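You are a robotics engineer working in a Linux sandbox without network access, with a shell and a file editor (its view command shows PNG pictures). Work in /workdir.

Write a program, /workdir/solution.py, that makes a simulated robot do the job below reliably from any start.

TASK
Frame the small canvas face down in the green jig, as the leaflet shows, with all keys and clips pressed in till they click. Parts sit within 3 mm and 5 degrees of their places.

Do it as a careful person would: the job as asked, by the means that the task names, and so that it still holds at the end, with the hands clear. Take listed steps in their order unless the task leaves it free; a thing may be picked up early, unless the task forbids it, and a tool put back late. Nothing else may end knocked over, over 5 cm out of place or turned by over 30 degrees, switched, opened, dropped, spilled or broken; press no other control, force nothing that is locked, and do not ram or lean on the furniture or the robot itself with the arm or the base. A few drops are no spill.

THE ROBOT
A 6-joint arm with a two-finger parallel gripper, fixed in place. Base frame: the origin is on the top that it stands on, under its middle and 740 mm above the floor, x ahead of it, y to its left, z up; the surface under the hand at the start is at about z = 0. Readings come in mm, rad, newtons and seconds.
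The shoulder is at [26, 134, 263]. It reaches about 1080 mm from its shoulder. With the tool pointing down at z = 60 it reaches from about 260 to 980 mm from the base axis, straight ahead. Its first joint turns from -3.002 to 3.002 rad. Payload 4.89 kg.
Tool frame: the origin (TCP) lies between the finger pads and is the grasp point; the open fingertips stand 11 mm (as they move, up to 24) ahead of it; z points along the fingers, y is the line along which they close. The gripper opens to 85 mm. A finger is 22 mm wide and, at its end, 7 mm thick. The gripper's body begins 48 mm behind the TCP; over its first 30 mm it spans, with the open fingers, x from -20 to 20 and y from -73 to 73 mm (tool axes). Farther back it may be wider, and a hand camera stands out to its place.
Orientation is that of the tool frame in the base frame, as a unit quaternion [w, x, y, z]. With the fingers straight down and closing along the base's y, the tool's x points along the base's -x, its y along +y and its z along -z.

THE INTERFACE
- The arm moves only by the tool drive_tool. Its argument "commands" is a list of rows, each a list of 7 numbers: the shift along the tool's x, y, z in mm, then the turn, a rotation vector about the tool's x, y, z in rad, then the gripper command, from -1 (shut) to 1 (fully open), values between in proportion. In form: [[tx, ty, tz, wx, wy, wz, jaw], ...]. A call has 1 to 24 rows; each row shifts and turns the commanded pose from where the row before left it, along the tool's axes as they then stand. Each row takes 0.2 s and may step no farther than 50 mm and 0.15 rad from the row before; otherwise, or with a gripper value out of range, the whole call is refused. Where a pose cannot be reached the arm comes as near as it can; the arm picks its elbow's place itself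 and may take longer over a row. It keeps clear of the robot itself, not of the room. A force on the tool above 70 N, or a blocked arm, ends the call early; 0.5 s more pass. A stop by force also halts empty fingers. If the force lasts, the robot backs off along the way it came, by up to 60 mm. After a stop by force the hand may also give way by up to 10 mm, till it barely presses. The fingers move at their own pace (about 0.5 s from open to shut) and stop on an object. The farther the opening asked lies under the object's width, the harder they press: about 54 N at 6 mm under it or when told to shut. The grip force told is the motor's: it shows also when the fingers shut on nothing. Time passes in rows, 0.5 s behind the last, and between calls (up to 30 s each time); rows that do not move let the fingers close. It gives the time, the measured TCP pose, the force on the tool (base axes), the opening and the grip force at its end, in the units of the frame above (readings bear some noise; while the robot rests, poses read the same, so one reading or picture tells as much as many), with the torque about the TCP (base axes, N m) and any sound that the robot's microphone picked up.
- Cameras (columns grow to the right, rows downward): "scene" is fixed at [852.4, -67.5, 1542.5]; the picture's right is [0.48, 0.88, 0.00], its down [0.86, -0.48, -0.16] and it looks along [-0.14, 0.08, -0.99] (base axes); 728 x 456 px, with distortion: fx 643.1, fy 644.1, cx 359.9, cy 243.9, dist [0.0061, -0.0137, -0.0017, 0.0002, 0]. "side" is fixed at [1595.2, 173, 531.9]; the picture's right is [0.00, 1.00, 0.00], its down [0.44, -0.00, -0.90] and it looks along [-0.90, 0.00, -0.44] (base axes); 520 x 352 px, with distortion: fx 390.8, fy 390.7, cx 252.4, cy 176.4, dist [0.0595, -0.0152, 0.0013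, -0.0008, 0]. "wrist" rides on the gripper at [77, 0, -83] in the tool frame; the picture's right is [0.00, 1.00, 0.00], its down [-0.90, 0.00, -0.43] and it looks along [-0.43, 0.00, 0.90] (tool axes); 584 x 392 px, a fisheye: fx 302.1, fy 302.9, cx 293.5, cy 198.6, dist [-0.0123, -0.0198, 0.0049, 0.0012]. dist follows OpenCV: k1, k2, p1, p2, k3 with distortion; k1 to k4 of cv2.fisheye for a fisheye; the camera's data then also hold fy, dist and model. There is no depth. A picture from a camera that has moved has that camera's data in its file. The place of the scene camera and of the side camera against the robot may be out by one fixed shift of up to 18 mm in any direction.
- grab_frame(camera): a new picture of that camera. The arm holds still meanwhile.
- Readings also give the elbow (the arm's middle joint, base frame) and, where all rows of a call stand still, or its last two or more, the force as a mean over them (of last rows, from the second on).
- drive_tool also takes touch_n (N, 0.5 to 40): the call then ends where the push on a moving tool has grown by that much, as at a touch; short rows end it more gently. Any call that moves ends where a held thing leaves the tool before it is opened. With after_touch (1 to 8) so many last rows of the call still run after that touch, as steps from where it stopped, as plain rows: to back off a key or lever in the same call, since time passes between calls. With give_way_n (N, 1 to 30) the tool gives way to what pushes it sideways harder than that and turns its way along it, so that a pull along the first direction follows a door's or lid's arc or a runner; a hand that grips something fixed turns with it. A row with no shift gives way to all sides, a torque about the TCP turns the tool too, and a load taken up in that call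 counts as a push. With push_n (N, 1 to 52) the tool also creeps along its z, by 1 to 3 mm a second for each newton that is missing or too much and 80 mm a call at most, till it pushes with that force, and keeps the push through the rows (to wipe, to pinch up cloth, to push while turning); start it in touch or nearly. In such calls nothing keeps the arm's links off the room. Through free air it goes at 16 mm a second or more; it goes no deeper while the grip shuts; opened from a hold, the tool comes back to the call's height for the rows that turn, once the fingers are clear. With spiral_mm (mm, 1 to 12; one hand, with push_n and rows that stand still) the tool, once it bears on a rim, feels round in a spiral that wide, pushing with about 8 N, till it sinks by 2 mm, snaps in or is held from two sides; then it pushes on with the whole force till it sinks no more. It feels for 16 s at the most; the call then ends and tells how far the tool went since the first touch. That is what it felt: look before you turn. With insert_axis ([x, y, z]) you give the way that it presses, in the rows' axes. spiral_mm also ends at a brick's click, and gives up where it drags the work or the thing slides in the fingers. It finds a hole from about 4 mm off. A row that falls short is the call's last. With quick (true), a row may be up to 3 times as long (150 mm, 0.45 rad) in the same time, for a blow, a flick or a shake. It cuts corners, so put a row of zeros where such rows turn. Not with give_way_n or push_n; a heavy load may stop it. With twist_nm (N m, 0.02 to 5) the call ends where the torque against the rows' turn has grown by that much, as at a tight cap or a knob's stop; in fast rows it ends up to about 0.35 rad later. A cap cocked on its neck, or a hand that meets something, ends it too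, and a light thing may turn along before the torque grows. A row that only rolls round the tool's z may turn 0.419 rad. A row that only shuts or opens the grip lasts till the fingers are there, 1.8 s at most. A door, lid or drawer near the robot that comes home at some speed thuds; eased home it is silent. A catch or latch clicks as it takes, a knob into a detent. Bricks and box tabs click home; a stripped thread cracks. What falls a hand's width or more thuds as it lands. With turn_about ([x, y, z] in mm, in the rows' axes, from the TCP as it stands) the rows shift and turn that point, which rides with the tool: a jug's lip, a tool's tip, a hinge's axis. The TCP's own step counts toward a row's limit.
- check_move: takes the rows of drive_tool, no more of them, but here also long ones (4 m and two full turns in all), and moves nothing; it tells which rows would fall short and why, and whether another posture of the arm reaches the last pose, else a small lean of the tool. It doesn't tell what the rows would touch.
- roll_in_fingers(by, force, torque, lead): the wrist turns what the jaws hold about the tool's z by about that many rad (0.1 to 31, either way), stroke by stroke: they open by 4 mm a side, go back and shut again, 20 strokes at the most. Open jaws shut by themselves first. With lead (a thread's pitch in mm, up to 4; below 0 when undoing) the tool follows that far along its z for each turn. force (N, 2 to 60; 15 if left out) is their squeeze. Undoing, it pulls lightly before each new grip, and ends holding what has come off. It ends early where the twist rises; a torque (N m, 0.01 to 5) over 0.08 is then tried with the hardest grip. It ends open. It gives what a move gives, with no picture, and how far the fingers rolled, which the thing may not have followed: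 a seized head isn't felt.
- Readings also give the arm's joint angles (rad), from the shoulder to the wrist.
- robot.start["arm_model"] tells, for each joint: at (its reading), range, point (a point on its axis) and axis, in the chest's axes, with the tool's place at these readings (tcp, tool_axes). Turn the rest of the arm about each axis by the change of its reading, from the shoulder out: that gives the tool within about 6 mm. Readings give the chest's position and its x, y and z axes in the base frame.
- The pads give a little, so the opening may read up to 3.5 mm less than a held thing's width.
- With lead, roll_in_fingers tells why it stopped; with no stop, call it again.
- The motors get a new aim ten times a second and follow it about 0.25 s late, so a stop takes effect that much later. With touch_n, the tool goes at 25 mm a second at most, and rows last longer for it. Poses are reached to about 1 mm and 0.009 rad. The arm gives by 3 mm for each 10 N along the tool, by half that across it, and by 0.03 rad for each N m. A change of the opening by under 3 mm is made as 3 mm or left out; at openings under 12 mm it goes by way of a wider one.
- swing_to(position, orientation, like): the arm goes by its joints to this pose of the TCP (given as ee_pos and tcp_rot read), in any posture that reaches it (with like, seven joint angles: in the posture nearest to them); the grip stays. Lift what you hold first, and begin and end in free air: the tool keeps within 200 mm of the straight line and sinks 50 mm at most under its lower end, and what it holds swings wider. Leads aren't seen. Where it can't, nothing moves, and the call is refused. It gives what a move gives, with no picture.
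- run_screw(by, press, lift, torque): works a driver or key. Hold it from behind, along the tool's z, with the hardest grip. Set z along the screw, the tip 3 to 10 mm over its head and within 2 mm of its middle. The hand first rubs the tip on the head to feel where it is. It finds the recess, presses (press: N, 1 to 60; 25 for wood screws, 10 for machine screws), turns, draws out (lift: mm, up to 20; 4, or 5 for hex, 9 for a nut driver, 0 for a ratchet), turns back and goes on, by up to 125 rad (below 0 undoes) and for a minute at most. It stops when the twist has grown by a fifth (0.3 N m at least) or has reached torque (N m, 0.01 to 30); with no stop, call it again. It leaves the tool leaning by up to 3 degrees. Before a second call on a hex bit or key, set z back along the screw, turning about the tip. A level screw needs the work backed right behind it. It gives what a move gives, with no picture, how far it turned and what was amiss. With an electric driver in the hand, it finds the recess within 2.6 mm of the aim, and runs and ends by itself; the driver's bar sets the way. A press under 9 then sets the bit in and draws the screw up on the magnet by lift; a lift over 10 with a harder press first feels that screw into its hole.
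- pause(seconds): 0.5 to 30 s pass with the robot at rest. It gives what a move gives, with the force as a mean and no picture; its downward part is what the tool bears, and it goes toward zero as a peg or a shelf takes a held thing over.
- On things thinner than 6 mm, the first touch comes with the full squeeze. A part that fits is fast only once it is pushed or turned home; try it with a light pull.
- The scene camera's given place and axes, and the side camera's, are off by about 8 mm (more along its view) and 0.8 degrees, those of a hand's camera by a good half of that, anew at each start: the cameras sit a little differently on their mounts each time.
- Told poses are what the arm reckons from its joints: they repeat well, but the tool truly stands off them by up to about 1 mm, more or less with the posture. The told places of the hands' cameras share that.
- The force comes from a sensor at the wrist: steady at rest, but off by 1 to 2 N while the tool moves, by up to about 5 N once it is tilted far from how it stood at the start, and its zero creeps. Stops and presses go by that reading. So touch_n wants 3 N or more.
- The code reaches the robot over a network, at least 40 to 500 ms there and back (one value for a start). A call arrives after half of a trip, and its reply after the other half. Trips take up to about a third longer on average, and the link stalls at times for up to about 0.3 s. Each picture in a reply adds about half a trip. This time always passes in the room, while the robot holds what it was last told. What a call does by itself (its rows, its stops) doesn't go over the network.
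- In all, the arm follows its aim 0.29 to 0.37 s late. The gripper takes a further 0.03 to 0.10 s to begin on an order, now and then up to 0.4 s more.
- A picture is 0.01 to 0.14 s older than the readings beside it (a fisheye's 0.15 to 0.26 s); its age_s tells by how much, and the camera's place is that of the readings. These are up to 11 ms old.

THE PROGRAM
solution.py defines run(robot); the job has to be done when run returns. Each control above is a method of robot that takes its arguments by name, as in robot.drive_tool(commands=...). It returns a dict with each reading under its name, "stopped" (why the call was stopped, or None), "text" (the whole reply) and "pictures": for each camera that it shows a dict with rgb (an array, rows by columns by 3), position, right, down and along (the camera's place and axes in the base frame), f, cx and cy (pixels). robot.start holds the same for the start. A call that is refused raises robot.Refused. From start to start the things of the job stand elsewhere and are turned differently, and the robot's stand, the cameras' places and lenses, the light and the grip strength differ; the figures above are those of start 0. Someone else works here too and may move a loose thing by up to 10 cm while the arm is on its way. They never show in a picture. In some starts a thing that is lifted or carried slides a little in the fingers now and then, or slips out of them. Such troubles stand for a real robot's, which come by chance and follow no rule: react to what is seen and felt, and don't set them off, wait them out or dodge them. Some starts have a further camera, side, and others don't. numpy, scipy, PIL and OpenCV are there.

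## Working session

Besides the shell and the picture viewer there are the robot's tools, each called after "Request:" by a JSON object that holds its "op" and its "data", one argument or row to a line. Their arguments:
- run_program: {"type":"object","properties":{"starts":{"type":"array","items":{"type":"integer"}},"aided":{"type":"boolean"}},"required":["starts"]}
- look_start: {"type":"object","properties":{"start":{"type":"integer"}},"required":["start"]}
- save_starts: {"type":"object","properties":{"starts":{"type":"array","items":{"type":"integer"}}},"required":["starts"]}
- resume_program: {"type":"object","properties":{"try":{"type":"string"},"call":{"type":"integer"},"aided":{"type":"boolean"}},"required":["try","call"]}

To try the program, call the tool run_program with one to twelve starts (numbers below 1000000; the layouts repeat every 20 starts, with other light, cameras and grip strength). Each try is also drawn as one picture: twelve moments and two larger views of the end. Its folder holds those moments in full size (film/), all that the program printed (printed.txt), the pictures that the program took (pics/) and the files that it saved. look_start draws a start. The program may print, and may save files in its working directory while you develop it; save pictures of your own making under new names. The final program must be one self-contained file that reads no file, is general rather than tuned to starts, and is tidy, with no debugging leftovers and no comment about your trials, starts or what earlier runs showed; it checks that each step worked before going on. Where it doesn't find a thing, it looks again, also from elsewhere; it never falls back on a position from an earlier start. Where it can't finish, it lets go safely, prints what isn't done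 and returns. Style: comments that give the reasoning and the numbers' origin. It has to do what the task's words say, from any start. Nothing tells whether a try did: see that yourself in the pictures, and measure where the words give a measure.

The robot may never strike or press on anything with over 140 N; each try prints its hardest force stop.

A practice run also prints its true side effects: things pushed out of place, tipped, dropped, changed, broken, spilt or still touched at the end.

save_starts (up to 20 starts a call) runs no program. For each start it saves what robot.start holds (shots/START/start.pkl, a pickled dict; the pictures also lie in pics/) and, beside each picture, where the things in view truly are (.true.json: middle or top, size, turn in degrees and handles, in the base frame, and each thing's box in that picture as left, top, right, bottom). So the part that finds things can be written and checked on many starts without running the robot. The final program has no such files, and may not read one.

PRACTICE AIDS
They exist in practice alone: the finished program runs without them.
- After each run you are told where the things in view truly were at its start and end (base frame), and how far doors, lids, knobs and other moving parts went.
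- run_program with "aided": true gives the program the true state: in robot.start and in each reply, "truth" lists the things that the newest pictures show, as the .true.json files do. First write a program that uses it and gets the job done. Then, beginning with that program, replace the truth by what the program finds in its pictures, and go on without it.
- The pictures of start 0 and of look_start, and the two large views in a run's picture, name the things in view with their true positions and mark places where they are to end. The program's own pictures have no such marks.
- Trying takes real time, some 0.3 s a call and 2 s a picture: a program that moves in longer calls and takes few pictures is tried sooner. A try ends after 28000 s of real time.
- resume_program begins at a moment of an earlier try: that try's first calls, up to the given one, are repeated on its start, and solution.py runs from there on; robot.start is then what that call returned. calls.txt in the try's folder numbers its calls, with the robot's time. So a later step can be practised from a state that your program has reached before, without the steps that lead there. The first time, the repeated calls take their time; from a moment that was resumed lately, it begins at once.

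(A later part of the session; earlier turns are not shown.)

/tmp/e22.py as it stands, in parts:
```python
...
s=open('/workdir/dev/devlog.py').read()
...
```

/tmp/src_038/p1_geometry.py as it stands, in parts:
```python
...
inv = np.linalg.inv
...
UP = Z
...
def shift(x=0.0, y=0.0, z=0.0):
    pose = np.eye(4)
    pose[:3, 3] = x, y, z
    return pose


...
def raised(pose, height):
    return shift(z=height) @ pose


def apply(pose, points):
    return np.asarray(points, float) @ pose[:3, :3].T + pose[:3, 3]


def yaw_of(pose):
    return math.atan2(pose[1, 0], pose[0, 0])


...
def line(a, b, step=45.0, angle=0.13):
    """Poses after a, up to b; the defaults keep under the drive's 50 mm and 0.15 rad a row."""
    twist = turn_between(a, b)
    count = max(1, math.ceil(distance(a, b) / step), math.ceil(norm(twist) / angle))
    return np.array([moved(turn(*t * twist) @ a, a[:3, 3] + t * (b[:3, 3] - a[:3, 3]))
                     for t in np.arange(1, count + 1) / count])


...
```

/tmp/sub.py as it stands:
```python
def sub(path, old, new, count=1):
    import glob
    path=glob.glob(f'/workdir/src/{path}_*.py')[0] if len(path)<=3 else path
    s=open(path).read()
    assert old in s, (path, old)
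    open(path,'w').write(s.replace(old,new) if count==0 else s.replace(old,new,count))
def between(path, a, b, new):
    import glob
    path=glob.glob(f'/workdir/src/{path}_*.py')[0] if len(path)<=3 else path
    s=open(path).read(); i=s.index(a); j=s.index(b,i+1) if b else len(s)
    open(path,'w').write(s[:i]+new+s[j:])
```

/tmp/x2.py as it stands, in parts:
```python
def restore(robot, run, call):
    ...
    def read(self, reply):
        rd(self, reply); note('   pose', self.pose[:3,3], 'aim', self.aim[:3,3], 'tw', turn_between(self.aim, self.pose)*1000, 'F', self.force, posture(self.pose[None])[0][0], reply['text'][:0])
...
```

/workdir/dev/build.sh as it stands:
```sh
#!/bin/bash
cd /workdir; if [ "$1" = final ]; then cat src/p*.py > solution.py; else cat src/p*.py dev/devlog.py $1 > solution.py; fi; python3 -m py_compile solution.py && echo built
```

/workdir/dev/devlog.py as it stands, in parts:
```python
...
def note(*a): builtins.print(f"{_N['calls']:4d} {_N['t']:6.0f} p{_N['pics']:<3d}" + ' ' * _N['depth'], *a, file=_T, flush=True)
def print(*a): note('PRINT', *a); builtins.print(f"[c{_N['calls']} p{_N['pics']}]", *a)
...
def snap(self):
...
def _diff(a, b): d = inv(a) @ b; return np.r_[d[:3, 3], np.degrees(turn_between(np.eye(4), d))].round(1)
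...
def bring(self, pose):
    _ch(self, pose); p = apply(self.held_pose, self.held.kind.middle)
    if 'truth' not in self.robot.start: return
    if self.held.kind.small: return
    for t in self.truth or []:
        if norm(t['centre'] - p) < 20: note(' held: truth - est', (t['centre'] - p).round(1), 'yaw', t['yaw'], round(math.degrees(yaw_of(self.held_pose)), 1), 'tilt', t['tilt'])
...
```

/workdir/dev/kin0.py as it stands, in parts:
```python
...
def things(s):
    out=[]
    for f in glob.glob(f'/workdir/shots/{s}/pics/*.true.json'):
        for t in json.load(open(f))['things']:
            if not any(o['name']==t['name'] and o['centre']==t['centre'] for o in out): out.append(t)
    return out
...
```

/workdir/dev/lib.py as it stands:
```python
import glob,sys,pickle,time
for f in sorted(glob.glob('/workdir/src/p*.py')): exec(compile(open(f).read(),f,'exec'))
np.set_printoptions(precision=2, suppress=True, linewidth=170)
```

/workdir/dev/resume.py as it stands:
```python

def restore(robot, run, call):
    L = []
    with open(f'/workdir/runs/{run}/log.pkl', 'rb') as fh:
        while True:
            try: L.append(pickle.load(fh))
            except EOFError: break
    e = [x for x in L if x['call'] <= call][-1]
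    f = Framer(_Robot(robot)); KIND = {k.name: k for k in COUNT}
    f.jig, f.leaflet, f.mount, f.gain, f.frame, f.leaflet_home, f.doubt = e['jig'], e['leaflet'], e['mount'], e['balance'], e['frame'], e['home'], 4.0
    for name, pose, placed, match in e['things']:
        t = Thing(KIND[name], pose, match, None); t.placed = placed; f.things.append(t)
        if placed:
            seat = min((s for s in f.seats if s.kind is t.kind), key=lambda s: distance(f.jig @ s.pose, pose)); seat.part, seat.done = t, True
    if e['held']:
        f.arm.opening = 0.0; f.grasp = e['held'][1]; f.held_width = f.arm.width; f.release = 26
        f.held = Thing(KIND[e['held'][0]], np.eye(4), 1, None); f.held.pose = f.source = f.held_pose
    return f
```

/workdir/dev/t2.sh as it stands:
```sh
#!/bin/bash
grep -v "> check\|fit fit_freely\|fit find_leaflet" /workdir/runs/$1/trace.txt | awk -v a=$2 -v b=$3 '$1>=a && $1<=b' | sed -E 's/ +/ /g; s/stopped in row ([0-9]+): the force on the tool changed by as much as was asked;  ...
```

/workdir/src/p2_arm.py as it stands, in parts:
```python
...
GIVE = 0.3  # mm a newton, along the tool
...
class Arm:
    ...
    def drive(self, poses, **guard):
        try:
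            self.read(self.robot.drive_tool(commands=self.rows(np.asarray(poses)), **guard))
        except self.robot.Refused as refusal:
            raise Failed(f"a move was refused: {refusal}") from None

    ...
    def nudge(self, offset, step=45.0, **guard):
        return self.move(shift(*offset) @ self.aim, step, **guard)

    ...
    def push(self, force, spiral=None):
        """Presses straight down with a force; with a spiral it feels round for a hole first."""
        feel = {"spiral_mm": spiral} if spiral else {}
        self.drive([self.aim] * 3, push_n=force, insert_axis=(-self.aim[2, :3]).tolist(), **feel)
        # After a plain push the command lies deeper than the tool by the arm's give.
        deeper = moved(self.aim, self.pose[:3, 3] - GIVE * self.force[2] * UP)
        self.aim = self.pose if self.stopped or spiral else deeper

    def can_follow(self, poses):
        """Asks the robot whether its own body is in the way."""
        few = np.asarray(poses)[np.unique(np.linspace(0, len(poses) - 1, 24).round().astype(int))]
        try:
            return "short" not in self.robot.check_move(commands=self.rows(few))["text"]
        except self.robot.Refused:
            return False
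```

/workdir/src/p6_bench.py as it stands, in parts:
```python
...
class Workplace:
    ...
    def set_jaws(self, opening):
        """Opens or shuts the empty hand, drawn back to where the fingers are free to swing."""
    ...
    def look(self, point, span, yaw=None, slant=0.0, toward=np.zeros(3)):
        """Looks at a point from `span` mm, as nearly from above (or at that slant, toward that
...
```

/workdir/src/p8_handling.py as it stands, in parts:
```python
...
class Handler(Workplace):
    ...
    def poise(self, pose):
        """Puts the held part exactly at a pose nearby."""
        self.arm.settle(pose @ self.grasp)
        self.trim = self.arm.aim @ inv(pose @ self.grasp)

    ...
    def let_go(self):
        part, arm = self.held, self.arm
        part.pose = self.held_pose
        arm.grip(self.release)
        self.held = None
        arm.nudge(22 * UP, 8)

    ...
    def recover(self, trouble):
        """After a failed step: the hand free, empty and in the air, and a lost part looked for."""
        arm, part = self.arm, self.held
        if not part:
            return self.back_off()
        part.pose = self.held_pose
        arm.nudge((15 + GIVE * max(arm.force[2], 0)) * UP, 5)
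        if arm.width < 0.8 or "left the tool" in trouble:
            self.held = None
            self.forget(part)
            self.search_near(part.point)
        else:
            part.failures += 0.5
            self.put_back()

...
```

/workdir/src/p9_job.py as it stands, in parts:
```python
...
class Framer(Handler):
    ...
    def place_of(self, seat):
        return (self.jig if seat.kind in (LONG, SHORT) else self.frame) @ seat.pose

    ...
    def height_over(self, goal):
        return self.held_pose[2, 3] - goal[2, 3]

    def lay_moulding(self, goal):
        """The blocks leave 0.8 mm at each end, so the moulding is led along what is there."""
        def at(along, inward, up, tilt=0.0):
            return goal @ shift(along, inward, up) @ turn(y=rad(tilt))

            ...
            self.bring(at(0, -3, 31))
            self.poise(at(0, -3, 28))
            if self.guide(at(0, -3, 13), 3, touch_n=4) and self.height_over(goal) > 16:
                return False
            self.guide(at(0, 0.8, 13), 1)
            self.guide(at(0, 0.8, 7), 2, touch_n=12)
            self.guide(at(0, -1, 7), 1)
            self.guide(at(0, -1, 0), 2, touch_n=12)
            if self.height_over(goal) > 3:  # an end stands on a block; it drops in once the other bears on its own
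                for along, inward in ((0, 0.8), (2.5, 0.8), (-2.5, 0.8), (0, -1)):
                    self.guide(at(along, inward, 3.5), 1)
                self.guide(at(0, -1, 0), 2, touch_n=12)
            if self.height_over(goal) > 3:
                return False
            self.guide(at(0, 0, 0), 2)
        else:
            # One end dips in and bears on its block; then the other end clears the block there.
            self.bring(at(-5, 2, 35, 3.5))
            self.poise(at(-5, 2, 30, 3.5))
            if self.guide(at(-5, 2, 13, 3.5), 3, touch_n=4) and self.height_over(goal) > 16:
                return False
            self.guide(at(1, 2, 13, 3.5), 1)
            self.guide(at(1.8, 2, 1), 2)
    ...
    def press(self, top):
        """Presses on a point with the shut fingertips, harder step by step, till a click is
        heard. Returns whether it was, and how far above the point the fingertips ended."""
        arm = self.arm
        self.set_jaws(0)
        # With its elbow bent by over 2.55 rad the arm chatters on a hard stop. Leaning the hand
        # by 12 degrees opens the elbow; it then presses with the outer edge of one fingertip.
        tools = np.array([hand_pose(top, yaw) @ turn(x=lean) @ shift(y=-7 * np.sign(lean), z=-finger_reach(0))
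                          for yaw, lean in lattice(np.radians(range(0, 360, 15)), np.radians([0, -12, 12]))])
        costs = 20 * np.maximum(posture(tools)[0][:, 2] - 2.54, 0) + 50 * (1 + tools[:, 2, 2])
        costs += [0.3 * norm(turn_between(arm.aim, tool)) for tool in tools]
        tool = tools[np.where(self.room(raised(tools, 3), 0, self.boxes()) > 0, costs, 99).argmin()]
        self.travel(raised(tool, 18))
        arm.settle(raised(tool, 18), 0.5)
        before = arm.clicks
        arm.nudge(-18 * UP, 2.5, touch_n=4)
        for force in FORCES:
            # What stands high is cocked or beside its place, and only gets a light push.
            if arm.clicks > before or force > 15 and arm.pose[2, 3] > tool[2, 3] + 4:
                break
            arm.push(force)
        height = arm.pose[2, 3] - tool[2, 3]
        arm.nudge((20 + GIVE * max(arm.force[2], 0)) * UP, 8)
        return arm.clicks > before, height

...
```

```bash
cd /workdir && python3 - <<'E'
exec(open('/tmp/sub.py').read())
sub('p2','''    def can_follow(self, poses):''','''    def lift_off(self, height):
        """Straight up from a push. A stretched arm gives half as much again as is told, so only
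        the readings in free air show where the command has come to."""
        self.drive(line(self.aim, raised(self.aim, height + 1.5 * GIVE * max(self.force[2], 0)), 8.0))
        self.aim = self.pose

    def can_follow(self, poses):''')
sub('p9','''        arm.nudge((20 + GIVE * max(arm.force[2], 0)) * UP, 8)
''','''        arm.lift_off(20)
''')
sub('p8','''        arm.nudge((15 + GIVE * max(arm.force[2], 0)) * UP, 5)
''','''        arm.lift_off(15)
''')
E
bash dev/t2.sh 038_start50 200 290 170; grep -n "did not go" runs/038_*/printed.txt
```

```text
204 p30 fit check_frame 0.88 [ 0.6 -0.2 0. 0. 0. 0.1]
204 p30 fit check_frame 0.81 [-1. -0.1 0. 0. 0. -0. ]
204 p30 fit check_frame 0.74 [ 0.1 0.9 0. 0. 0. -0. ]
204 p30 fill <seat short moulding [-138. -0.]>
208 p31 take <short moulding [-393. -6. 12.] m0.87 f0> <g o46 w0.94>
214 p32 fit take 1.00 [-0.1 -0.4 0. 0. 0. -0.1]
214 p32 close_on <short moulding [-393. -6. 12.] m0.87 f0> <g o46 w0.94>
221 p32 = [-389.4 -6.1 0. ]/87.6 F [-0.38 0.3 0.52] M [-0.02 -0.04 0. ] w 33.9
221 p32 lay_moulding [-138. 0. 12.]/-90.0
226 p33 fit bring 0.92 [ 1.3 -0.8 1.3 0. -0.1 -0. ]
226 p33 held: truth - est [ 0.2 -0.7 0.2] yaw -45.0 -45.0 tilt 0
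236 p33 = False [-137.5 0.2 16.4]/-90.0 F [ 0.5 5.8 11.7] M [-0.26 -0.18 0.03] w 33.9
237 p33 lay_moulding [-138. 0. 12.]/-90.0
241 p34 fit bring 0.87 [ 1.6 -0.9 1.3 0. -2. -0.2]
241 p34 held: truth - est [ 1.3 -0.8 0.1] yaw -45.0 -45.1 tilt 2
251 p34 > TOUCH r4 [461.5 49.7 52. ] [ 0.6 -0.2 2. ]
251 p34 = False [-137.6 1. 16.6]/-90.2 F [ 0.6 -0.2 2. ] M [0.19 0.22 0.05] w 33.9
252 p34 PRINT trying again: a short moulding did not go into its place
252 p34 recover a shor
253 p34 set_down [-240. -60. 0.]/89.9
258 p35 fit bring 0.98 [ 2. 0.1 0.9 -0. -2.6 0. ]
258 p35 held: truth - est [-1.5 1.5 0.6] yaw 135.0 135.0 tilt 3
264 p35 > TOUCH r7 [435.7 -69.4 35.1] [0. 0.2 1.4]
266 p35 fill <seat short moulding [-138. -0.]>
271 p36 take <short moulding [-244. -58. 12.] m0.90 f0.5> <g o46 w1.22>
276 p37 fit take 1.00 [-0.4 -0.4 0. 0. 0. -0.1]
276 p37 close_on <short moulding [-244. -58. 12.] m0.90 f0.5> <g o46 w1.22>
283 p37 = [-240.5 -58.2 0. ]/89.9 F [-0.34 0.18 0.12] M [0.21 0.05 0.02] w 33.9
283 p37 lay_moulding [-138. 0. 12.]/-90.0
288 p38 fit bring 0.88 [ 1.2 -0.4 0.4 0.1 -0. 0.2]
288 p38 held: truth - est [ 0.4 -0.2 0.1] yaw -45.0 -44.9 tilt 0
runs/038_start40/printed.txt:2:[c280 p36] trying again: a short moulding did not go into its place
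runs/038_start40/printed.txt:3:[c345 p41] trying again: a short moulding did not go into its place
runs/038_start40/printed.txt:4:[c409 p46] trying again: a short moulding did not go into its place
runs/038_start40/printed.txt:7:[c528 p59] trying again: a short moulding did not go into its place
runs/038_start50/printed.txt:1:[c252 p34] trying again: a short moulding did not go into its place
runs/038_start50/printed.txt:2:[c314 p39] trying again: a short moulding did not go into its place
runs/038_start50/printed.txt:3:[c381 p44] trying again: a short moulding did not go into its place
runs/038_start50/printed.txt:4:[c448 p49] trying again: a short moulding did not go into its place
runs/038_start50/printed.txt:5:[c515 p54] trying again: a short moulding did not go into its place
runs/038_start50/printed.txt:6:[c580 p59] trying again: a short moulding did not go into its place
runs/038_start50/printed.txt:7:[c643 p64] trying again: a short moulding did not go into its place
runs/038_start50/printed.txt:8:[c710 p69] trying again: a short moulding did not go into its place
runs/038_start50/printed.txt:9:[c776 p74] trying again: a short moulding did not go into its place
runs/038_start55/printed.txt:1:[c274 p38] trying again: a short moulding did not go into its place
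runs/038_start57/printed.txt:2:[c148 p24] trying again: a long moulding did not go into its place
runs/038_start57/printed.txt:3:[c195 p29] trying again: a long moulding did not go into its place
```

```bash
cd /workdir && cat dev/resume.py > /tmp/x2.py && cat >> /tmp/x2.py <<'E'
def run(robot):
    f = restore(robot, '038_start50', 226); f.release = 46
    seat = next(s for s in f.seats if not s.done); goal = f.place_of(seat)
    g = Handler.guide
    def guide(self, pose, step, **k):
        r = g(self, pose, step, **k); note('   guide', _diff(goal, pose), _diff(goal, self.held_pose), 'F', goal[:3,:3].T @ self.arm.force, 'M', goal[:3,:3].T @ self.arm.moment); return r
    Handler.guide = guide
    print(f.lay_moulding(goal))
    v = f.snap()
    for t in v.truth:
        if 'moulding' in t['name']: note(t['name'], apply(inv(f.jig), t['centre']), t['yaw'], t['tilt'])
    note(f.jig[:3,3], math.degrees(yaw_of(f.jig)))
E
dev/build.sh /tmp/x2.py
```

```text
built
```

Request:
{"op": "resume_program", "data": {
  "try": "038_start50",
  "call": 226,
  "aided": true
}}

```text
start 50: the program ran to its end; ended at 405 s after 21 calls; force stops 0; side effects: frame side1 is still touched; picture: runs/041_start50/film.png
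truly, at the start (base frame, mm): long frame moulding middle [369.0, 240.0, 12.0], turned 51.0 degrees; short frame moulding middle [289.0, -138.0, 12.0], turned 133.0 degrees; long frame moulding middle [310.0, -18.0, 12.0], turned -57.0 degrees; short frame moulding middle [249.0, -217.0, 12.0], turned -41.0 degrees; small canvas middle [870.0, 380.0, 9.0], turned -132.0 degrees; dovetail key middle [774.0, 237.0, 8.0], turned -179.0 degrees; canvas clip middle [861.0, 606.0, 7.0], turned -4.0 degrees; dovetail key middle [502.0, 388.0, 8.0], turned -122.0 degrees; canvas clip middle [705.0, 640.0, 7.0], turned -41.0 degrees; dovetail key middle [759.0, 499.0, 8.0], turned 124.0 degrees; canvas clip middle [675.0, 396.0, 7.0], turned -92.0 degrees; dovetail key middle [550.0, 493.0, 8.0], turned -57.0 degrees; canvas clip middle [734.0, 440.0, 7.0], turned -138.0 degrees; leaflet middle [280.0, 373.0, 133.0], turned 44.0 degrees; clip holder middle [693.0, 523.0, 8.0], turned 45.0 degrees
truly, at the end (base frame, mm): long frame moulding middle [488.0, 219.0, 24.0], turned -135.0 degrees; short frame moulding middle [467.0, 49.0, 28.0], turned -45.0 degrees; long frame moulding middle [637.0, 71.0, 24.0], turned 45.0 degrees; short frame moulding middle [657.0, 240.0, 24.0], turned 135.0 degrees; small canvas middle [870.0, 380.0, 9.0], turned -132.0 degrees; dovetail key middle [774.0, 237.0, 8.0], turned -179.0 degrees; canvas clip middle [861.0, 606.0, 7.0], turned -4.0 degrees; dovetail key middle [502.0, 388.0, 8.0], turned -122.0 degrees; canvas clip middle [705.0, 640.0, 7.0], turned -41.0 degrees; dovetail key middle [759.0, 499.0, 8.0], turned 124.0 degrees; canvas clip middle [675.0, 396.0, 7.0], turned -92.0 degrees; dovetail key middle [550.0, 493.0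, 8.0], turned -57.0 degrees; canvas clip middle [734.0, 440.0, 7.0], turned -138.0 degrees; leaflet middle [280.0, 373.0, 133.0], turned 44.0 degrees
[c19 p1] False
```

```bash
cd /workdir && cut -c1-220 runs/041_start50/trace.txt
```

```text
   0      0 p0   lay_moulding [-138.    0.   12.]/-90.0
   4    380 p1     fit bring 0.87 [ 1.3 -0.8  1.2  0.1 -0.2  0.1]
   4    380 p1     held: truth - est [ 0.7 -0.9 -0.1] yaw -45.0 -45.0 tilt 0
  10    389 p1       guide [-0. -3. 13.  0.  0. -0.] [-0.1 -2.6 13.5 -0.3 -0.2 -0.2] F [-0.14  0.   -0.6 ] M [ 0.01 -0.01  0.02]
  11    390 p1       guide [-0.   0.8 13.   0.   0.  -0. ] [ 0.1  0.5 13.3 -0.3 -0.2 -0.2] F [-0.78  0.07 -0.9 ] M [-0.05 -0.08 -0.02]
  12    392 p1       guide [-0.   0.8  7.   0.   0.  -0. ] [-0.1  0.1  8.3 -0.3 -0.6 -0. ] F [-1.91 -0.63  2.7 ] M [-0.01 -0.36 -0.15]
  13    393 p1       guide [-0. -1.  7.  0.  0. -0.] [-0.1  0.   8.4  0.1 -0.5  0.1] F [-4.17  2.77  1.7 ] M [ 0.13 -0.45 -0.14]
  14    395 p1      >  stopped in row 4: the force on the tool changed by as much as was asked; th [460.8  50.   51.6] [-3.2  3.2  9.2]
  14    395 p1       guide [-0. -1.  0.  0.  0. -0.] [-0.5  0.   4.3 -0.  -0.3  0.2] F [-4.53  0.01  9.2 ] M [-0.23 -0.18 -0.08]
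  15    397 p1       guide [-0.   0.8  3.5  0.   0.  -0. ] [-0.3 -0.1  4.3  0.1 -0.2  0.2] F [-3.18  1.07  1.1 ] M [ 0.04 -0.12 -0.11]
  16    398 p1       guide [ 2.5  0.8  3.5  0.   0.  -0. ] [-0.4 -0.1  4.2 -0.1  0.3  0.1] F [-13.36   1.08   4.9 ] M [-0.04 -0.07 -0.05]
  17    400 p1       guide [-2.5  0.8  3.5  0.   0.  -0. ] [-1.7  0.3  4.1  0.   0.2  0.1] F [-0.14  0.14 -1.9 ] M [-0.01 -0.01  0.01]
  18    402 p1       guide [-0.  -1.   3.5  0.   0.  -0. ] [-1.5  0.   3.8  0.4  0.3  0.2] F [-5.29  5.17  0.  ] M [ 0.11  0.13 -0.01]
  19    403 p1       guide [-0. -1.  0.  0.  0. -0.] [-1.4  0.   3.7  0.2  0.3  0.3] F [-9.68  6.17  8.6 ] M [-0.04  0.17 -0.05]
  19    403 p1    = False [-138.     1.4   15.7]/-89.7 F [-2.5 11.2  8.6] M [ 0.09  0.15 -0.05] w 33.9
  19    403 p1   PRINT False
  21    404 p2   long frame moulding [  0.98 105.28  24.  ] -135.0 0
  21    404 p2   short frame moulding [-134.27    0.16   28.  ] -45.0 2
  21    404 p2   long frame moulding [   1.31 -104.73   24.  ] 45.0 0
  21    404 p2   short frame moulding [135.14   0.39  24.  ] 135.0 0
  21    404 p2   [561.89 144.     0.  ] 45.10148383583094
```

```bash
cd /workdir && cat dev/resume.py > /tmp/x2.py && cat >> /tmp/x2.py <<'E'
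def run(robot):
    f = restore(robot, '041_start50', 21); f.release = 46
    def tell():
        v = f.snap()
        for t in v.truth:
            if 'short' in t['name']: note(t['name'], apply(inv(f.jig), t['centre']), t['yaw'], t['tilt'])
    part = f.held
    f.let_go(); f.things.append(part); part.placed = True
    tell()
    f.set_jaws(85)
    for y in (-105, 105):
        for toward in (f.jig[:3,0]*-1, f.jig[:3,0]):
            try: f.look(apply(f.jig, (-135, y, 24)), 130, slant=0.7, toward=toward)
            except Failed as e: print(e)
    tell()
E
dev/build.sh /tmp/x2.py; tail -3 runs/041_start50/calls.txt
```

```text
built
245 403.3 s drive_tool
246 404.5 s drive_tool
247 404.8 s grab_frame
```

Request:
{"op": "resume_program", "data": {
  "try": "041_start50",
  "call": 247,
  "aided": true
}}

```text
start 50: the program ran to its end; ended at 457 s after 27 calls; force stops 0; side effects: none; picture: runs/042_start50/film.png
truly, at the start (base frame, mm): long frame moulding middle [369.0, 240.0, 12.0], turned 51.0 degrees; short frame moulding middle [289.0, -138.0, 12.0], turned 133.0 degrees; long frame moulding middle [310.0, -18.0, 12.0], turned -57.0 degrees; short frame moulding middle [249.0, -217.0, 12.0], turned -41.0 degrees; small canvas middle [870.0, 380.0, 9.0], turned -132.0 degrees; dovetail key middle [774.0, 237.0, 8.0], turned -179.0 degrees; canvas clip middle [861.0, 606.0, 7.0], turned -4.0 degrees; dovetail key middle [502.0, 388.0, 8.0], turned -122.0 degrees; canvas clip middle [705.0, 640.0, 7.0], turned -41.0 degrees; dovetail key middle [759.0, 499.0, 8.0], turned 124.0 degrees; canvas clip middle [675.0, 396.0, 7.0], turned -92.0 degrees; dovetail key middle [550.0, 493.0, 8.0], turned -57.0 degrees; canvas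 clip middle [734.0, 440.0, 7.0], turned -138.0 degrees; leaflet middle [280.0, 373.0, 133.0], turned 44.0 degrees; clip holder middle [693.0, 523.0, 8.0], turned 45.0 degrees
truly, at the end (base frame, mm): long frame moulding middle [488.0, 219.0, 24.0], turned -135.0 degrees; short frame moulding middle [467.0, 50.0, 24.0], turned -45.0 degrees; long frame moulding middle [637.0, 71.0, 24.0], turned 45.0 degrees; short frame moulding middle [657.0, 240.0, 24.0], turned 135.0 degrees; small canvas middle [870.0, 380.0, 9.0], turned -132.0 degrees; dovetail key middle [774.0, 237.0, 8.0], turned -179.0 degrees; canvas clip middle [861.0, 606.0, 7.0], turned -4.0 degrees; dovetail key middle [502.0, 388.0, 8.0], turned -122.0 degrees; canvas clip middle [705.0, 640.0, 7.0], turned -41.0 degrees; dovetail key middle [759.0, 499.0, 8.0], turned 124.0 degrees; canvas clip middle [675.0, 396.0, 7.0], turned -92.0 degrees; dovetail key middle [550.0, 493.0, 8.0], turned -57.0 degrees; canvas clip middle [734.0, 440.0, 7.0], turned -138.0 degrees; leaflet middle [280.0, 373.0, 133.0], turned 44.0 degrees
```

```bash
cd /workdir && cut -c1-220 runs/042_start50/trace.txt; python3 dev/logs.py 042_start50 "[1,2,3,4]" 2 1.4
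```

```text
   4    410 p1   short frame moulding [-133.56    0.86   24.  ] -45.0 0
   4    410 p1   short frame moulding [135.14   0.39  24.  ] 135.0 0
  27    456 p6   short frame moulding [-133.56    0.86   24.  ] -45.0 0
  27    456 p6   short frame moulding [135.14   0.39  24.  ] 135.0 0
```

View /workdir/view/a.jpg

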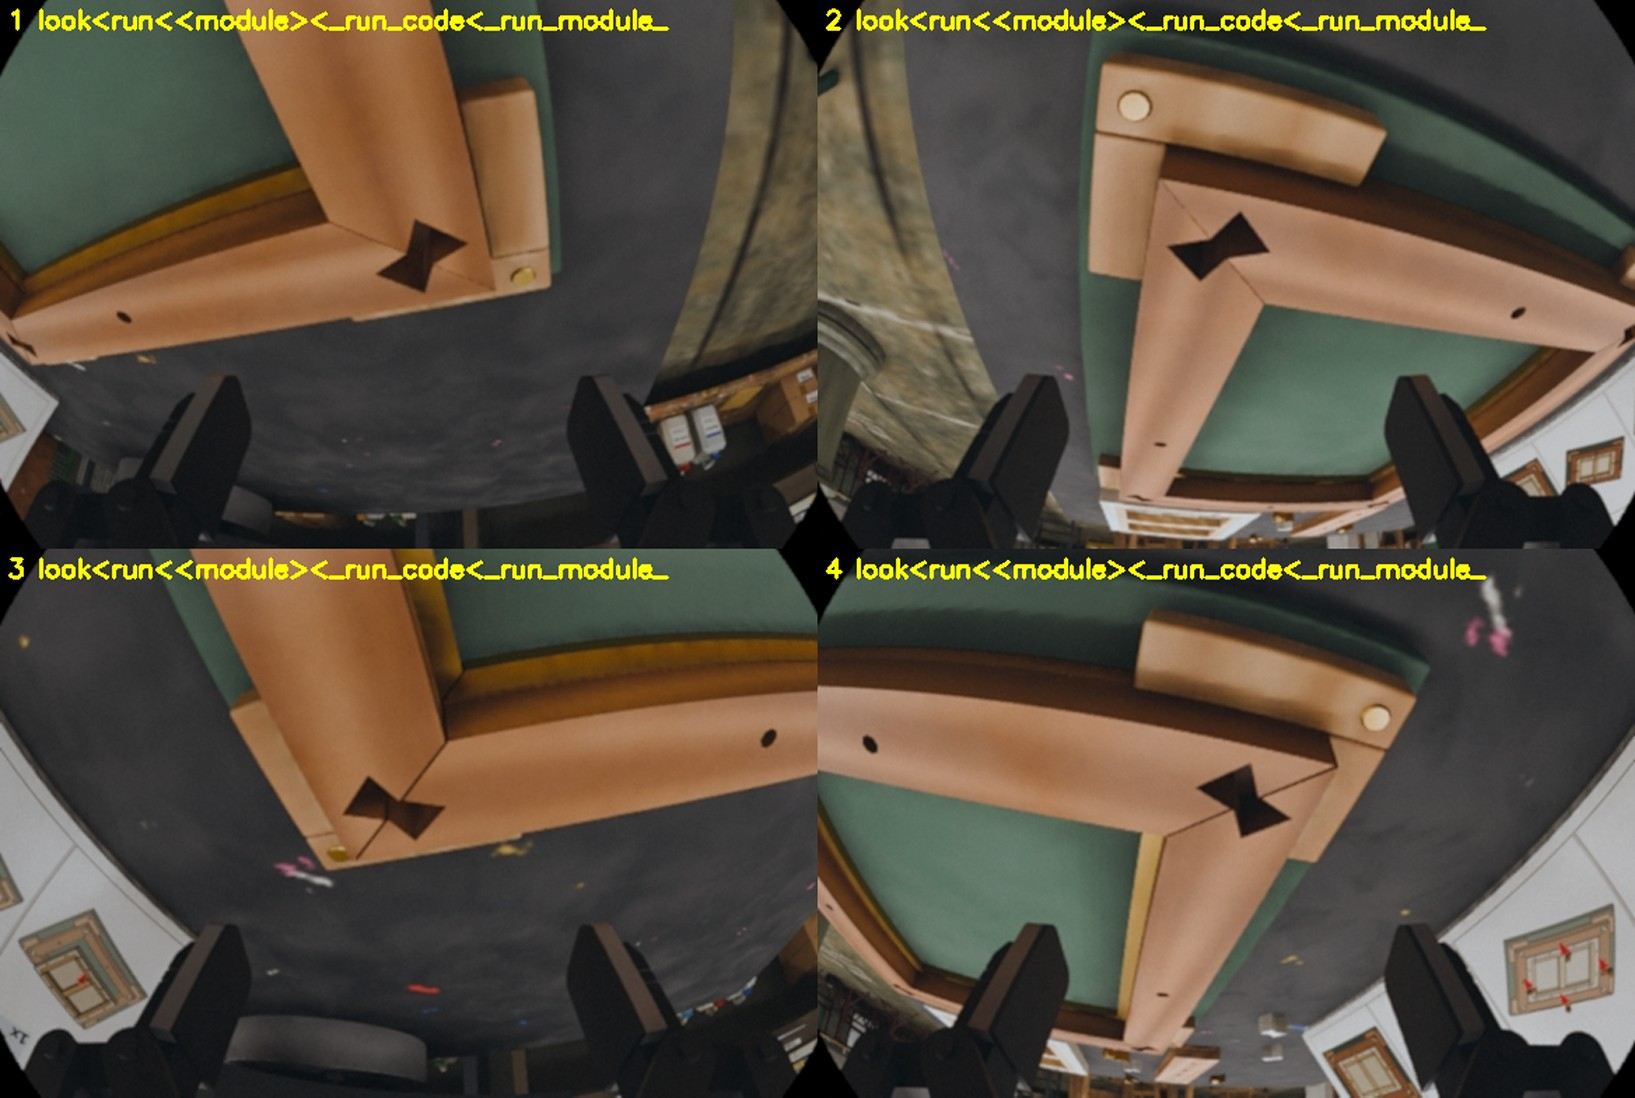

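```bash
cd /workdir && python3 - <<'E'
exec(open('/tmp/sub.py').read())
between('p9','''            if self.height_over(goal) > 3:  # an end stands''','''            if self.height_over(goal) > 3:
                return False
            self.guide(at(0, 0, 0), 2)''','''            along = 0.0
            for other in (-1.3, 1.3, -2.5, 2.5):  # an end stands on a block, or jams against it
                if self.height_over(goal) > 3:
                    along = other
                    self.guide(at(1.5 * along, 0.5, 5), 1)
                    self.guide(at(along, -0.5, -1.5), 2, touch_n=12)
''')
sub('p9','''            self.guide(at(0, 0, 0), 2)''','''            self.guide(at(along, 0, 0), 2)''')
E
cat dev/resume.py > /tmp/x2.py && cat >> /tmp/x2.py <<'E'
def run(robot):
    f = restore(robot, '038_start50', 226); f.release = 46
    seat = next(s for s in f.seats if not s.done); goal = f.place_of(seat)
    g = Handler.guide
    def guide(self, pose, step, **k):
        r = g(self, pose, step, **k); note('   guide', _diff(goal, pose), _diff(goal, self.held_pose), 'F', goal[:3,:3].T @ self.arm.force, 'M', goal[:3,:3].T @ self.arm.moment); return r
    Handler.guide = guide
    for off in (0, 0.8, -2.5, -3.2, -1.2):
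        note('OFF', off)
        print(f.lay_moulding(goal @ shift(off)))
        v = f.snap()
        for t in v.truth:
            if 'short' in t['name']: note(t['name'], apply(inv(f.jig), t['centre']), t['yaw'], t['tilt'])
        f.arm.nudge(25*UP, 5)
E
dev/build.sh /tmp/x2.py
```

```text
built
```

Request:
{"op": "resume_program", "data": {
  "try": "038_start50",
  "call": 226,
  "aided": true
}}

```text
start 50: the program ran to its end; ended at 555 s after 124 calls; force stops 0; side effects: frame side1 is still touched; picture: runs/043_start50/film.png
truly, at the start (base frame, mm): long frame moulding middle [369.0, 240.0, 12.0], turned 51.0 degrees; short frame moulding middle [289.0, -138.0, 12.0], turned 133.0 degrees; long frame moulding middle [310.0, -18.0, 12.0], turned -57.0 degrees; short frame moulding middle [249.0, -217.0, 12.0], turned -41.0 degrees; small canvas middle [870.0, 380.0, 9.0], turned -132.0 degrees; dovetail key middle [774.0, 237.0, 8.0], turned -179.0 degrees; canvas clip middle [861.0, 606.0, 7.0], turned -4.0 degrees; dovetail key middle [502.0, 388.0, 8.0], turned -122.0 degrees; canvas clip middle [705.0, 640.0, 7.0], turned -41.0 degrees; dovetail key middle [759.0, 499.0, 8.0], turned 124.0 degrees; canvas clip middle [675.0, 396.0, 7.0], turned -92.0 degrees; dovetail key middle [550.0, 493.0, 8.0], turned -57.0 degrees; canvas clip middle [734.0, 440.0, 7.0], turned -138.0 degrees; leaflet middle [280.0, 373.0, 133.0], turned 44.0 degrees; clip holder middle [693.0, 523.0, 8.0], turned 45.0 degrees
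truly, at the end (base frame, mm): long frame moulding middle [488.0, 220.0, 24.0], turned -135.0 degrees; short frame moulding middle [467.0, 50.0, 50.0], turned -45.0 degrees; long frame moulding middle [637.0, 71.0, 24.0], turned 45.0 degrees; short frame moulding middle [657.0, 240.0, 24.0], turned 135.0 degrees; small canvas middle [870.0, 380.0, 9.0], turned -132.0 degrees; dovetail key middle [774.0, 237.0, 8.0], turned -179.0 degrees; canvas clip middle [861.0, 606.0, 7.0], turned -4.0 degrees; dovetail key middle [502.0, 388.0, 8.0], turned -122.0 degrees; canvas clip middle [705.0, 640.0, 7.0], turned -41.0 degrees; dovetail key middle [759.0, 499.0, 8.0], turned 124.0 degrees; canvas clip middle [675.0, 396.0, 7.0], turned -92.0 degrees; dovetail key middle [550.0, 493.0, 8.0], turned -57.0 degrees; canvas clip middle [734.0, 440.0, 7.0], turned -138.0 degrees; leaflet middle [280.0, 373.0, 133.0], turned 44.0 degrees
[c22 p1] False
[c47 p3] False
[c73 p5] True
[c99 p7] True
[c121 p9] True
```

```bash
cd /workdir && sed -E 's/ +/ /g' runs/043_start50/trace.txt | grep -v "stopped in" | cut -c1-170
```

```text
 0 0 p0 OFF 0
 0 0 p0 lay_moulding [-138. 0. 12.]/-90.0
 4 380 p1 fit bring 0.87 [ 1.3 -0.8 0.9 0. -0.2 0.1]
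 4 380 p1 held: truth - est [ 0.9 -0.9 -0.4] yaw -45.0 -45.0 tilt 0
 10 388 p1 guide [-0. -3. 13. 0. 0. -0.] [ 0.2 -3.6 13.1 0. 0.2 -0.1] F [-0.35 0.07 -0.8 ] M [ 0.01 -0.04 0.02]
 11 390 p1 guide [-0. 0.8 13. 0. 0. -0. ] [ 0.1 -0.3 12.8 -0.1 0.1 -0.1] F [-0.64 -0.64 -0.9 ] M [ 0.06 -0.08 0. ]
 12 392 p1 guide [-0. 0.8 7. 0. 0. -0. ] [ 0.5 -0.1 9.7 -0.2 -0.3 -0.1] F [-1.62 1.2 5.6 ] M [-0.11 -0.28 -0.08]
 13 393 p1 guide [-0. -1. 7. 0. 0. -0.] [ 0.4 0.1 9.7 0.3 -0.2 -0.2] F [0.15 4.95 5.3 ] M [ 0.08 -0.17 -0.1 ]
 14 395 p1 guide [-0. -1. 0. 0. 0. -0.] [-0.3 0.2 4.5 0.6 -0.3 0.1] F [ 1.28 3.67 -1.2 ] M [0.11 0.08 0.14]
 15 396 p1 guide [-2. 0.5 5. 0. 0. -0. ] [-0.4 0.2 4.6 0.3 -0.2 0.2] F [ 1.21 4.45 -2.2 ] M [ 0.1 0.01 -0.02]
 16 398 p1 guide [-1.3 -0.5 -1.5 0. 0. -0. ] [-0.4 0.2 4.3 0.5 -0.5 0.1] F [0.15 2.97 0. ] M [ 0.1 0.16 -0.04]
 17 400 p1 guide [ 1.9 0.5 5. 0. 0. -0. ] [-0.1 0.2 4.6 0.3 -0.2 0.2] F [-4.09 3.68 -0.8 ] M [ 0.12 -0.05 0. ]
 18 402 p1 guide [ 1.3 -0.5 -1.5 0. 0. -0. ] [-0.1 0.1 4.3 0.3 -0.2 0.1] F [-3.53 2.55 0.9 ] M [-0.01 -0.28 -0.09]
 19 403 p1 guide [-3.8 0.5 5. 0. 0. -0. ] [-0.9 0.1 4.6 0.1 -0.2 0.2] F [ 1.56 3.53 -1.9 ] M [ 0.12 -0.04 0. ]
 20 405 p1 guide [-2.5 -0.5 -1.5 0. 0. -0. ] [-1.1 0.2 4. -0.1 -0.1 0. ] F [ 0.57 2.54 -0.1 ] M [ 0.01 -0.18 0.24]
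 21 407 p1 guide [ 3.7 0.5 5. 0. 0. -0. ] [-0.2 0.3 4.8 0.3 0. 0.2] F [-11.73 5.11 -0.7 ] M [ 0.08 -0.13 -0.07]
 22 409 p1 guide [ 2.5 -0.5 -1.5 0. 0. -0. ] [-0.2 0.4 4.4 0.3 -0.1 0.3] F [-2.97 -0.7 6.3 ] M [-0.18 0.16 -0.02]
 22 409 p1 = False [-137.6 0.2 16.4]/-89.7 F [-2.6 1.6 6.3] M [-0.01 0.24 -0.02] w 33.9
 22 409 p1 PRINT False
 24 410 p2 short frame moulding [-133.56 -0.55 29. ] -45.0 2
 24 410 p2 short frame moulding [135.14 0.39 24. ] 135.0 0
 25 412 p2 OFF 0.8
 25 412 p2 lay_moulding [-138. -0.8 12. ]/-90.0
 29 415 p3 fit bring 0.85 [ 1.7 -0.9 1.4 -0. -2.4 -0.3]
 29 415 p3 held: truth - est [ 1.5 -1.4 0.9] yaw -45.0 -45.0 tilt 2
 35 424 p3 guide [ 0.8 -3. 13. 0. 0. -0. ] [ 0.8 -3.1 12.8 -0. 0.5 -0.1] F [ 0.14 0.28 -0.9 ] M [-0.04 0.04 0. ]
 36 425 p3 guide [ 0.8 0.8 13. 0. 0. -0. ] [ 0.1 0.2 12.7 -0. 0.5 -0.2] F [-0.14 -1.27 -0.8 ] M [-0.01 0.04 -0.08]
 37 427 p3 guide [ 0.8 0.8 7. 0. 0. -0. ] [ 0.2 0.2 8.4 -0.1 -0.2 -0.4] F [-3.75 -2.61 3.4 ] M [ 0.01 -0.35 -0.15]
 38 428 p3 guide [ 0.8 -1. 7. 0. 0. -0. ] [ 0.2 0.1 8.4 0.1 -0.2 -0.3] F [-4.95 2.55 4.6 ] M [-0.03 -0.28 -0.07]
 39 430 p3 guide [ 0.8 -1. 0. 0. 0. -0. ] [-0.6 0.4 4.9 -0.1 -0. -0.2] F [-6.15 3.05 14.3 ] M [-0.23 -0.26 -0.11]
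 40 432 p3 guide [-1.2 0.5 5. 0. 0. -0. ] [-1.4 0.8 4.4 0. 0.4 -0.2] F [ 0.43 0.42 -1.4 ] M [-0.02 0.05 0. ]
 41 434 p3 guide [-0.5 -0.5 -1.5 0. 0. -0. ] [-0.9 0.5 3.6 0. 0.4 -0.1] F [ 0.36 0.92 -1.5 ] M [0.02 0.08 0.08]
 42 435 p3 guide [ 2.7 0.5 5. 0. 0. -0. ] [-0.9 0.5 4.1 0.1 0.7 -0.1] F [-4.8 2.98 -1.8 ] M [ 0.01 0.11 -0.01]
 43 437 p3 guide [ 2.1 -0.5 -1.5 0. 0. -0. ] [-0.8 0.5 3.7 0.1 0.5 -0.1] F [-3.04 1.35 0.6 ] M [ 0.03 0.1 -0.01]
 44 439 p3 guide [-3. 0.5 5. 0. 0. -0. ] [-0.8 0.5 4.1 -0. 0.5 -0.1] F [ 0.35 0.35 -1.4 ] M [0.01 0.14 0.06]
 45 440 p3 guide [-1.7 -0.5 -1.5 0. 0. -0. ] [-1. 0.5 3.5 0.1 0.4 -0.2] F [-6.22 -1.26 13.3 ] M [-0.35 0.23 -0.11]
 46 442 p3 guide [ 4.5 0.5 5. 0. 0. -0. ] [-0.8 0.5 4. 0.2 0.6 -0.2] F [-12.23 2.36 -1. ] M [ 0.11 0.12 -0.03]
 47 444 p3 guide [ 3.3 -0.5 -1.5 0. 0. -0. ] [-0.7 0.6 3.6 0.2 0.5 -0.2] F [-0.28 0. -0.8 ] M [ 0. 0.21 -0.04]
 47 444 p3 = False [-137.4 0.7 15.6]/-90.2 F [-0.2 0.2 -0.8] M [ 0.15 0.15 -0.04] w 33.9
 47 444 p3 PRINT False
 49 445 p4 short frame moulding [-133.56 -0.55 29. ] -45.0 2
 49 445 p4 short frame moulding [135.14 0.39 24. ] 135.0 0
 50 448 p4 OFF -2.5
 50 448 p4 lay_moulding [-138. 2.5 12. ]/-90.0
 54 452 p5 fit bring 0.88 [ 2.4 -0.6 2.1 -0.1 -2.7 0.1]
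 54 452 p5 held: truth - est [ 0.2 1. -0.8] yaw -45.0 -45.0 tilt 2
 60 460 p5 guide [-2.5 -3. 13. 0. 0. -0. ] [-2.5 -2.6 12.4 0.1 -0. -0. ] F [ 0.07 0.07 -1.6 ] M [-0.01 0. 0.03]
 61 462 p5 guide [-2.5 0.8 13. 0. 0. -0. ] [-2. 0.2 12.8 0.1 0.1 0.1] F [ 0.7 -1.7 -1.9] M [ 0.04 -0.06 0.14]
 62 463 p5 guide [-2.5 0.8 7. 0. 0. -0. ] [-1.8 0.5 7.9 0. 0.7 0.2] F [ 1.91 -1.21 3.3 ] M [-0.06 0.34 0.18]
 63 465 p5 guide [-2.5 -1. 7. 0. 0. -0. ] [-1.8 -0.2 7.6 0.3 0.7 -0.2] F [2.62 2.75 2.8 ] M [-0.02 0.32 -0.09]
 64 467 p5 guide [-2.5 -1. 0. 0. 0. -0. ] [-1.7 -0.2 5.5 0.3 0.1 -0.3] F [0.85 1.98 1.7 ] M [-0.03 0.32 -0.14]
 65 468 p5 guide [-4.5 0.5 5. 0. 0. -0. ] [-1.8 -0.2 6. 0. -0.1 -0.1] F [12.8 -0.94 2.5 ] M [-0.07 0.14 0.03]
 66 470 p5 guide [-3.8 -0.5 -1.5 0. 0. -0. ] [-1.7 -0.2 5.4 0.1 -0.2 -0.2] F [0.92 0.92 0.6 ] M [-0.08 0.13 -0.15]
 67 472 p5 guide [-0.6 0.5 5. 0. 0. -0. ] [-1.2 0.6 5.3 -0.1 -0.2 -0. ] F [ 1.13 -1.84 0.4 ] M [-0.02 0.15 0.19]
 68 473 p5 guide [-1.2 -0.5 -1.5 0. 0. -0. ] [-0.9 0.4 5.1 -0.2 -0.3 -0.1] F [ 0.14 -0. -0.9 ] M [0.01 0.01 0.02]
 69 475 p5 guide [-6.3 0.5 5. 0. 0. -0. ] [-1.6 0.3 6. -0.1 -0.7 0.1] F [15.34 -3.49 1.4 ] M [-0.25 -0.11 0.35]
 70 477 p5 guide [-5. -0.5 -1.5 0. 0. -0. ] [-1.5 0. 5. -0.2 -0.4 -0.2] F [0.57 0.42 0.4 ] M [-0.06 -0.3 -0.04]
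 71 479 p5 guide [ 1.2 0.5 5. 0. 0. -0. ] [ 0.3 0.6 4.6 -0.3 -0.5 -0.2] F [-1.7 -0.85 -1. ] M [-0.03 -0.06 -0.05]
 72 480 p5 guide [-0. -0.5 -1.5 0. 0. -0. ] [ 0.6 -0.1 0.7 -0. -1.2 0. ] F [-2.12 0.85 3.9 ] M [ 0.16 -0.3 0.08]
 73 482 p5 guide [-0. 0. 0. 0. 0. -0.] [ 0.6 -0.1 1. -0.2 -0.9 0.1] F [-0.28 -0.14 1. ] M [-0.01 -0.16 0.01]
 73 482 p5 = True [-138.1 -0.6 13. ]/-89.9 F [-0.3 0.1 1. ] M [-0.12 -0.1 0.01] w 33.9
 73 482 p5 PRINT True
 75 483 p6 short frame moulding [-134.27 0.16 25. ] -45.0 1
 75 483 p6 short frame moulding [135.14 0.39 24. ] 135.0 0
 76 485 p6 OFF -3.2
 76 485 p6 lay_moulding [-138. 3.2 12. ]/-90.0
 80 489 p7 fit bring 0.89 [-0.6 -0.1 0.4 -0. 1.1 0. ]
 80 489 p7 held: truth - est [-0.5 0.6 -0.2] yaw -45.0 -44.9 tilt 1
 86 498 p7 guide [-3.2 -3. 13. 0. 0. -0. ] [-3. -2.9 12.2 0.1 0.1 -0. ] F [-0.07 0.35 -1.5 ] M [-0.04 -0.04 0.03]
 87 500 p7 guide [-3.2 0.8 13. 0. 0. -0. ] [-2.9 -0.5 12.8 -0.2 -0.2 0.6] F [ 2.75 -4.74 -1.2 ] M [-0.07 0. 0.37]
 88 501 p7 guide [-3.2 0.8 7. 0. 0. -0. ] [-2.1 0. 8.7 -0.4 0.5 0.4] F [ 4.24 -2.13 5.6 ] M [-0.15 0.4 0.22]
 89 503 p7 guide [-3.2 -1. 7. 0. 0. -0. ] [-2. -0.4 8.6 -0.2 0.5 0.1] F [4.17 0.63 6. ] M [-0.11 0.37 0.05]
 90 504 p7 guide [-3.2 -1. 0. 0. 0. -0. ] [-1.8 -0.5 6. -0.5 0.2 0.1] F [ 2.05 0.49 16.2 ] M [-0.26 0.28 0.01]
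 91 506 p7 guide [-5.2 0.5 5. 0. 0. -0. ] [-1.5 0.4 6.1 -0.4 -0.3 0.4] F [11.31 -4.69 2.6 ] M [-0.18 -0.04 0.3 ]
 92 508 p7 guide [-4.5 -0.5 -1.5 0. 0. -0. ] [-1.5 0.4 5.6 -0.5 -0.1 0.4] F [0.5 0.07 0.7 ] M [-0.04 -0.18 0.03]
 93 510 p7 guide [-1.3 0.5 5. 0. 0. -0. ] [-1.5 0.3 5.6 -0.5 -0.1 0.4] F [0.64 0.21 0.2 ] M [-0.04 -0.1 0.03]
 94 512 p7 guide [-1.9 -0.5 -1.5 0. 0. -0. ] [-1. 0.3 4.4 -0.6 -0.6 0.3] F [0.78 0.21 0.8 ] M [-0.05 0.19 0.05]
 95 514 p7 guide [-7. 0.5 5. 0. 0. -0. ] [-1.2 -0.2 5.4 -0.6 -0.9 0. ] F [15.27 -2.57 -0.8 ] M [-0.1 -0.27 -0.05]
 96 516 p7 guide [-5.7 -0.5 -1.5 0. 0. -0. ] [-1. -0.1 4.6 -0.4 -0.8 0. ] F [ 0.49 -0.21 -0.2 ] M [0.02 0.08 0.05]
 97 517 p7 guide [ 0.5 0.5 5. 0. 0. -0. ] [ 0.6 -0. 4.8 -0.3 -0.6 -0.1] F [ 0.14 -0. -0.8 ] M [0. 0.03 0.01]
 98 519 p7 guide [-0.7 -0.5 -1.5 0. 0. -0. ] [ 0.8 -0.1 0.5 -0.2 -1.6 -0.1] F [1.2 0.78 3.4 ] M [ 0.01 -0.49 0.03]
 99 520 p7 guide [-0.7 0. 0. 0. 0. -0. ] [ 0.8 -0.1 0.7 -0.4 -1.4 -0.1] F [1.2 0.21 1.9 ] M [-0.11 -0.43 0.02]
 99 520 p7 = True [-138.1 -0.8 12.7]/-90.1 F [ 1. -0.7 1.9] M [-0.38 -0.23 0.02] w 33.9
 99 520 p7 PRINT True
 101 521 p8 short frame moulding [-133.56 0.86 25. ] -45.0 1
 101 521 p8 short frame moulding [135.14 0.39 24. ] 135.0 0
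 102 524 p8 OFF -1.2
 102 524 p8 lay_moulding [-138. 1.2 12. ]/-90.0
 106 528 p9 fit bring 0.87 [-0.9 -0.2 0.8 0. 1.5 0. ]
 106 528 p9 held: truth - est [-0.3 1.6 0.3] yaw -45.0 -44.9 tilt 2
 112 536 p9 guide [-1.2 -3. 13. 0. 0. -0. ] [-0.9 -3. 13. 0. 0.1 -0.1] F [ 0.21 0.07 -1.5 ] M [0.01 0.01 0.03]
 113 538 p9 guide [-1.2 0.8 13. 0. 0. -0. ] [-0.8 0.3 13.6 0. 0.1 -0.1] F [ 0.28 -0. -0.9 ] M [0.03 0.03 0.03]
 114 539 p9 guide [-1.2 0.8 7. 0. 0. -0. ] [-0.3 0.5 7.9 0. 0.3 -0.1] F [2.19 0.35 0.7 ] M [0.04 0.2 0. ]
 115 541 p9 guide [-1.2 -1. 7. 0. 0. -0. ] [-0.5 -0.1 8.2 0.1 0.1 -0.1] F [1.63 3.04 0.5 ] M [ 0.07 0.23 -0.17]
 116 542 p9 guide [-1.2 -1. 0. 0. 0. -0. ] [-0.3 -0.1 4.2 -0.1 0.3 0. ] F [ 1.42 3.39 10. ] M [-0.06 0.4 -0.14]
 117 545 p9 guide [-3.2 0.5 5. 0. 0. -0. ] [-1. 0.2 5.4 -0.2 -0.4 0.2] F [ 7.78 -0.86 -0.2 ] M [-0.08 0.07 0. ]
 118 546 p9 guide [-2.5 -0.5 -1.5 0. 0. -0. ] [-0.7 -0.1 4.4 -0.1 -0.2 0.1] F [ 3.75 -0.78 2. ] M [-0.09 0.09 0.01]
 119 548 p9 guide [ 0.7 0.5 5. 0. 0. -0. ] [ 0.2 1. 4.7 -0.1 -0.1 0.3] F [-0. -0.28 -1. ] M [ 0.01 0.12 -0.03]
 120 550 p9 guide [ 0.1 -0.5 -1.5 0. 0. -0. ] [ 0.4 0.5 0.4 -0. -1.1 0.2] F [-1.2 1.91 3.5 ] M [-0.08 -0.47 -0.02]
 121 551 p9 guide [ 0.1 -0. 0. 0. 0. -0. ] [ 0.4 0.4 0.8 -0.1 -0.9 0.2] F [-0.21 0.5 1.3 ] M [-0.03 -0.33 -0.08]
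 121 551 p9 = True [-137.6 -0.4 12.8]/-89.8 F [0.2 0.5 1.3] M [-0.25 -0.21 -0.08] w 33.9
 121 551 p9 PRINT True
 123 552 p10 short frame moulding [-133.56 0.86 25. ] -45.0 1
 123 552 p10 short frame moulding [135.14 0.39 24. ] 135.0 0
```

```bash
cd /workdir && python3 - <<'E'
exec(open('/tmp/sub.py').read())
between('p9','''            self.bring(at(0, -3, 31))''','''        else:
            # One end dips in''','''            self.bring(at(0, -3, 31))
            self.poise(at(0, -3, 28))
            if self.guide(at(0, -3, 14), 3, touch_n=4) and self.height_over(goal) > 17:
                return False
            along = 0.0
            for step in (1.3, 1.0, 0.8, 0.8, 0.0):
                self.poise(at(along, -3, 14))
                unloaded = self.arm.moment
                self.guide(at(along, 1.5, 14), 1.5)
                self.guide(at(along, 1.5, 7), 2)
                # An end that comes down on a block tips the moulding with about 0.3 N m.
                tipping = (self.arm.moment - unloaded) @ goal[:3, 1]
                if abs(tipping) < 0.15 or not step:
                    break
                self.guide(at(along, 0, 14), 2)
                along += math.copysign(step, tipping)
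            self.guide(at(along, -1.3, 7), 1)
            self.guide(at(along, -1.3, 0), 2, touch_n=12)
            if self.height_over(goal) > 3:
                return False
            self.guide(at(along, 0, 0), 2)
''')
E
cat dev/resume.py > /tmp/x2.py && cat >> /tmp/x2.py <<'E'
def run(robot):
    f = restore(robot, '038_start50', 226); f.release = 46
    seat = next(s for s in f.seats if not s.done); goal = f.place_of(seat)
    g = Handler.guide
    def guide(self, pose, step, **k):
        r = g(self, pose, step, **k)
        if _diff(goal, pose)[2] < 10: note('   guide', _diff(goal, pose)[:3], _diff(goal, self.held_pose), 'F', (goal[:3,:3].T @ self.arm.force).round(1), 'M', goal[:3,:3].T @ self.arm.moment)
        return r
    Handler.guide = guide
    for off in ((0,0), (0.8,0), (-2.5,0), (-3.2,0), (-1.2,-0.8), (0,1.7), (-1,1.7)):
        note('OFF', off)
        f.lay_moulding(goal @ shift(*off))
        v = f.snap()
        for t in v.truth:
            if 'short' in t['name'] and t['centre'][0] < 500: note(t['name'], apply(inv(f.jig), t['centre']), t['yaw'], t['tilt'])
        f.arm.nudge(25*UP, 5)
E
dev/build.sh /tmp/x2.py
```

```text
built
```

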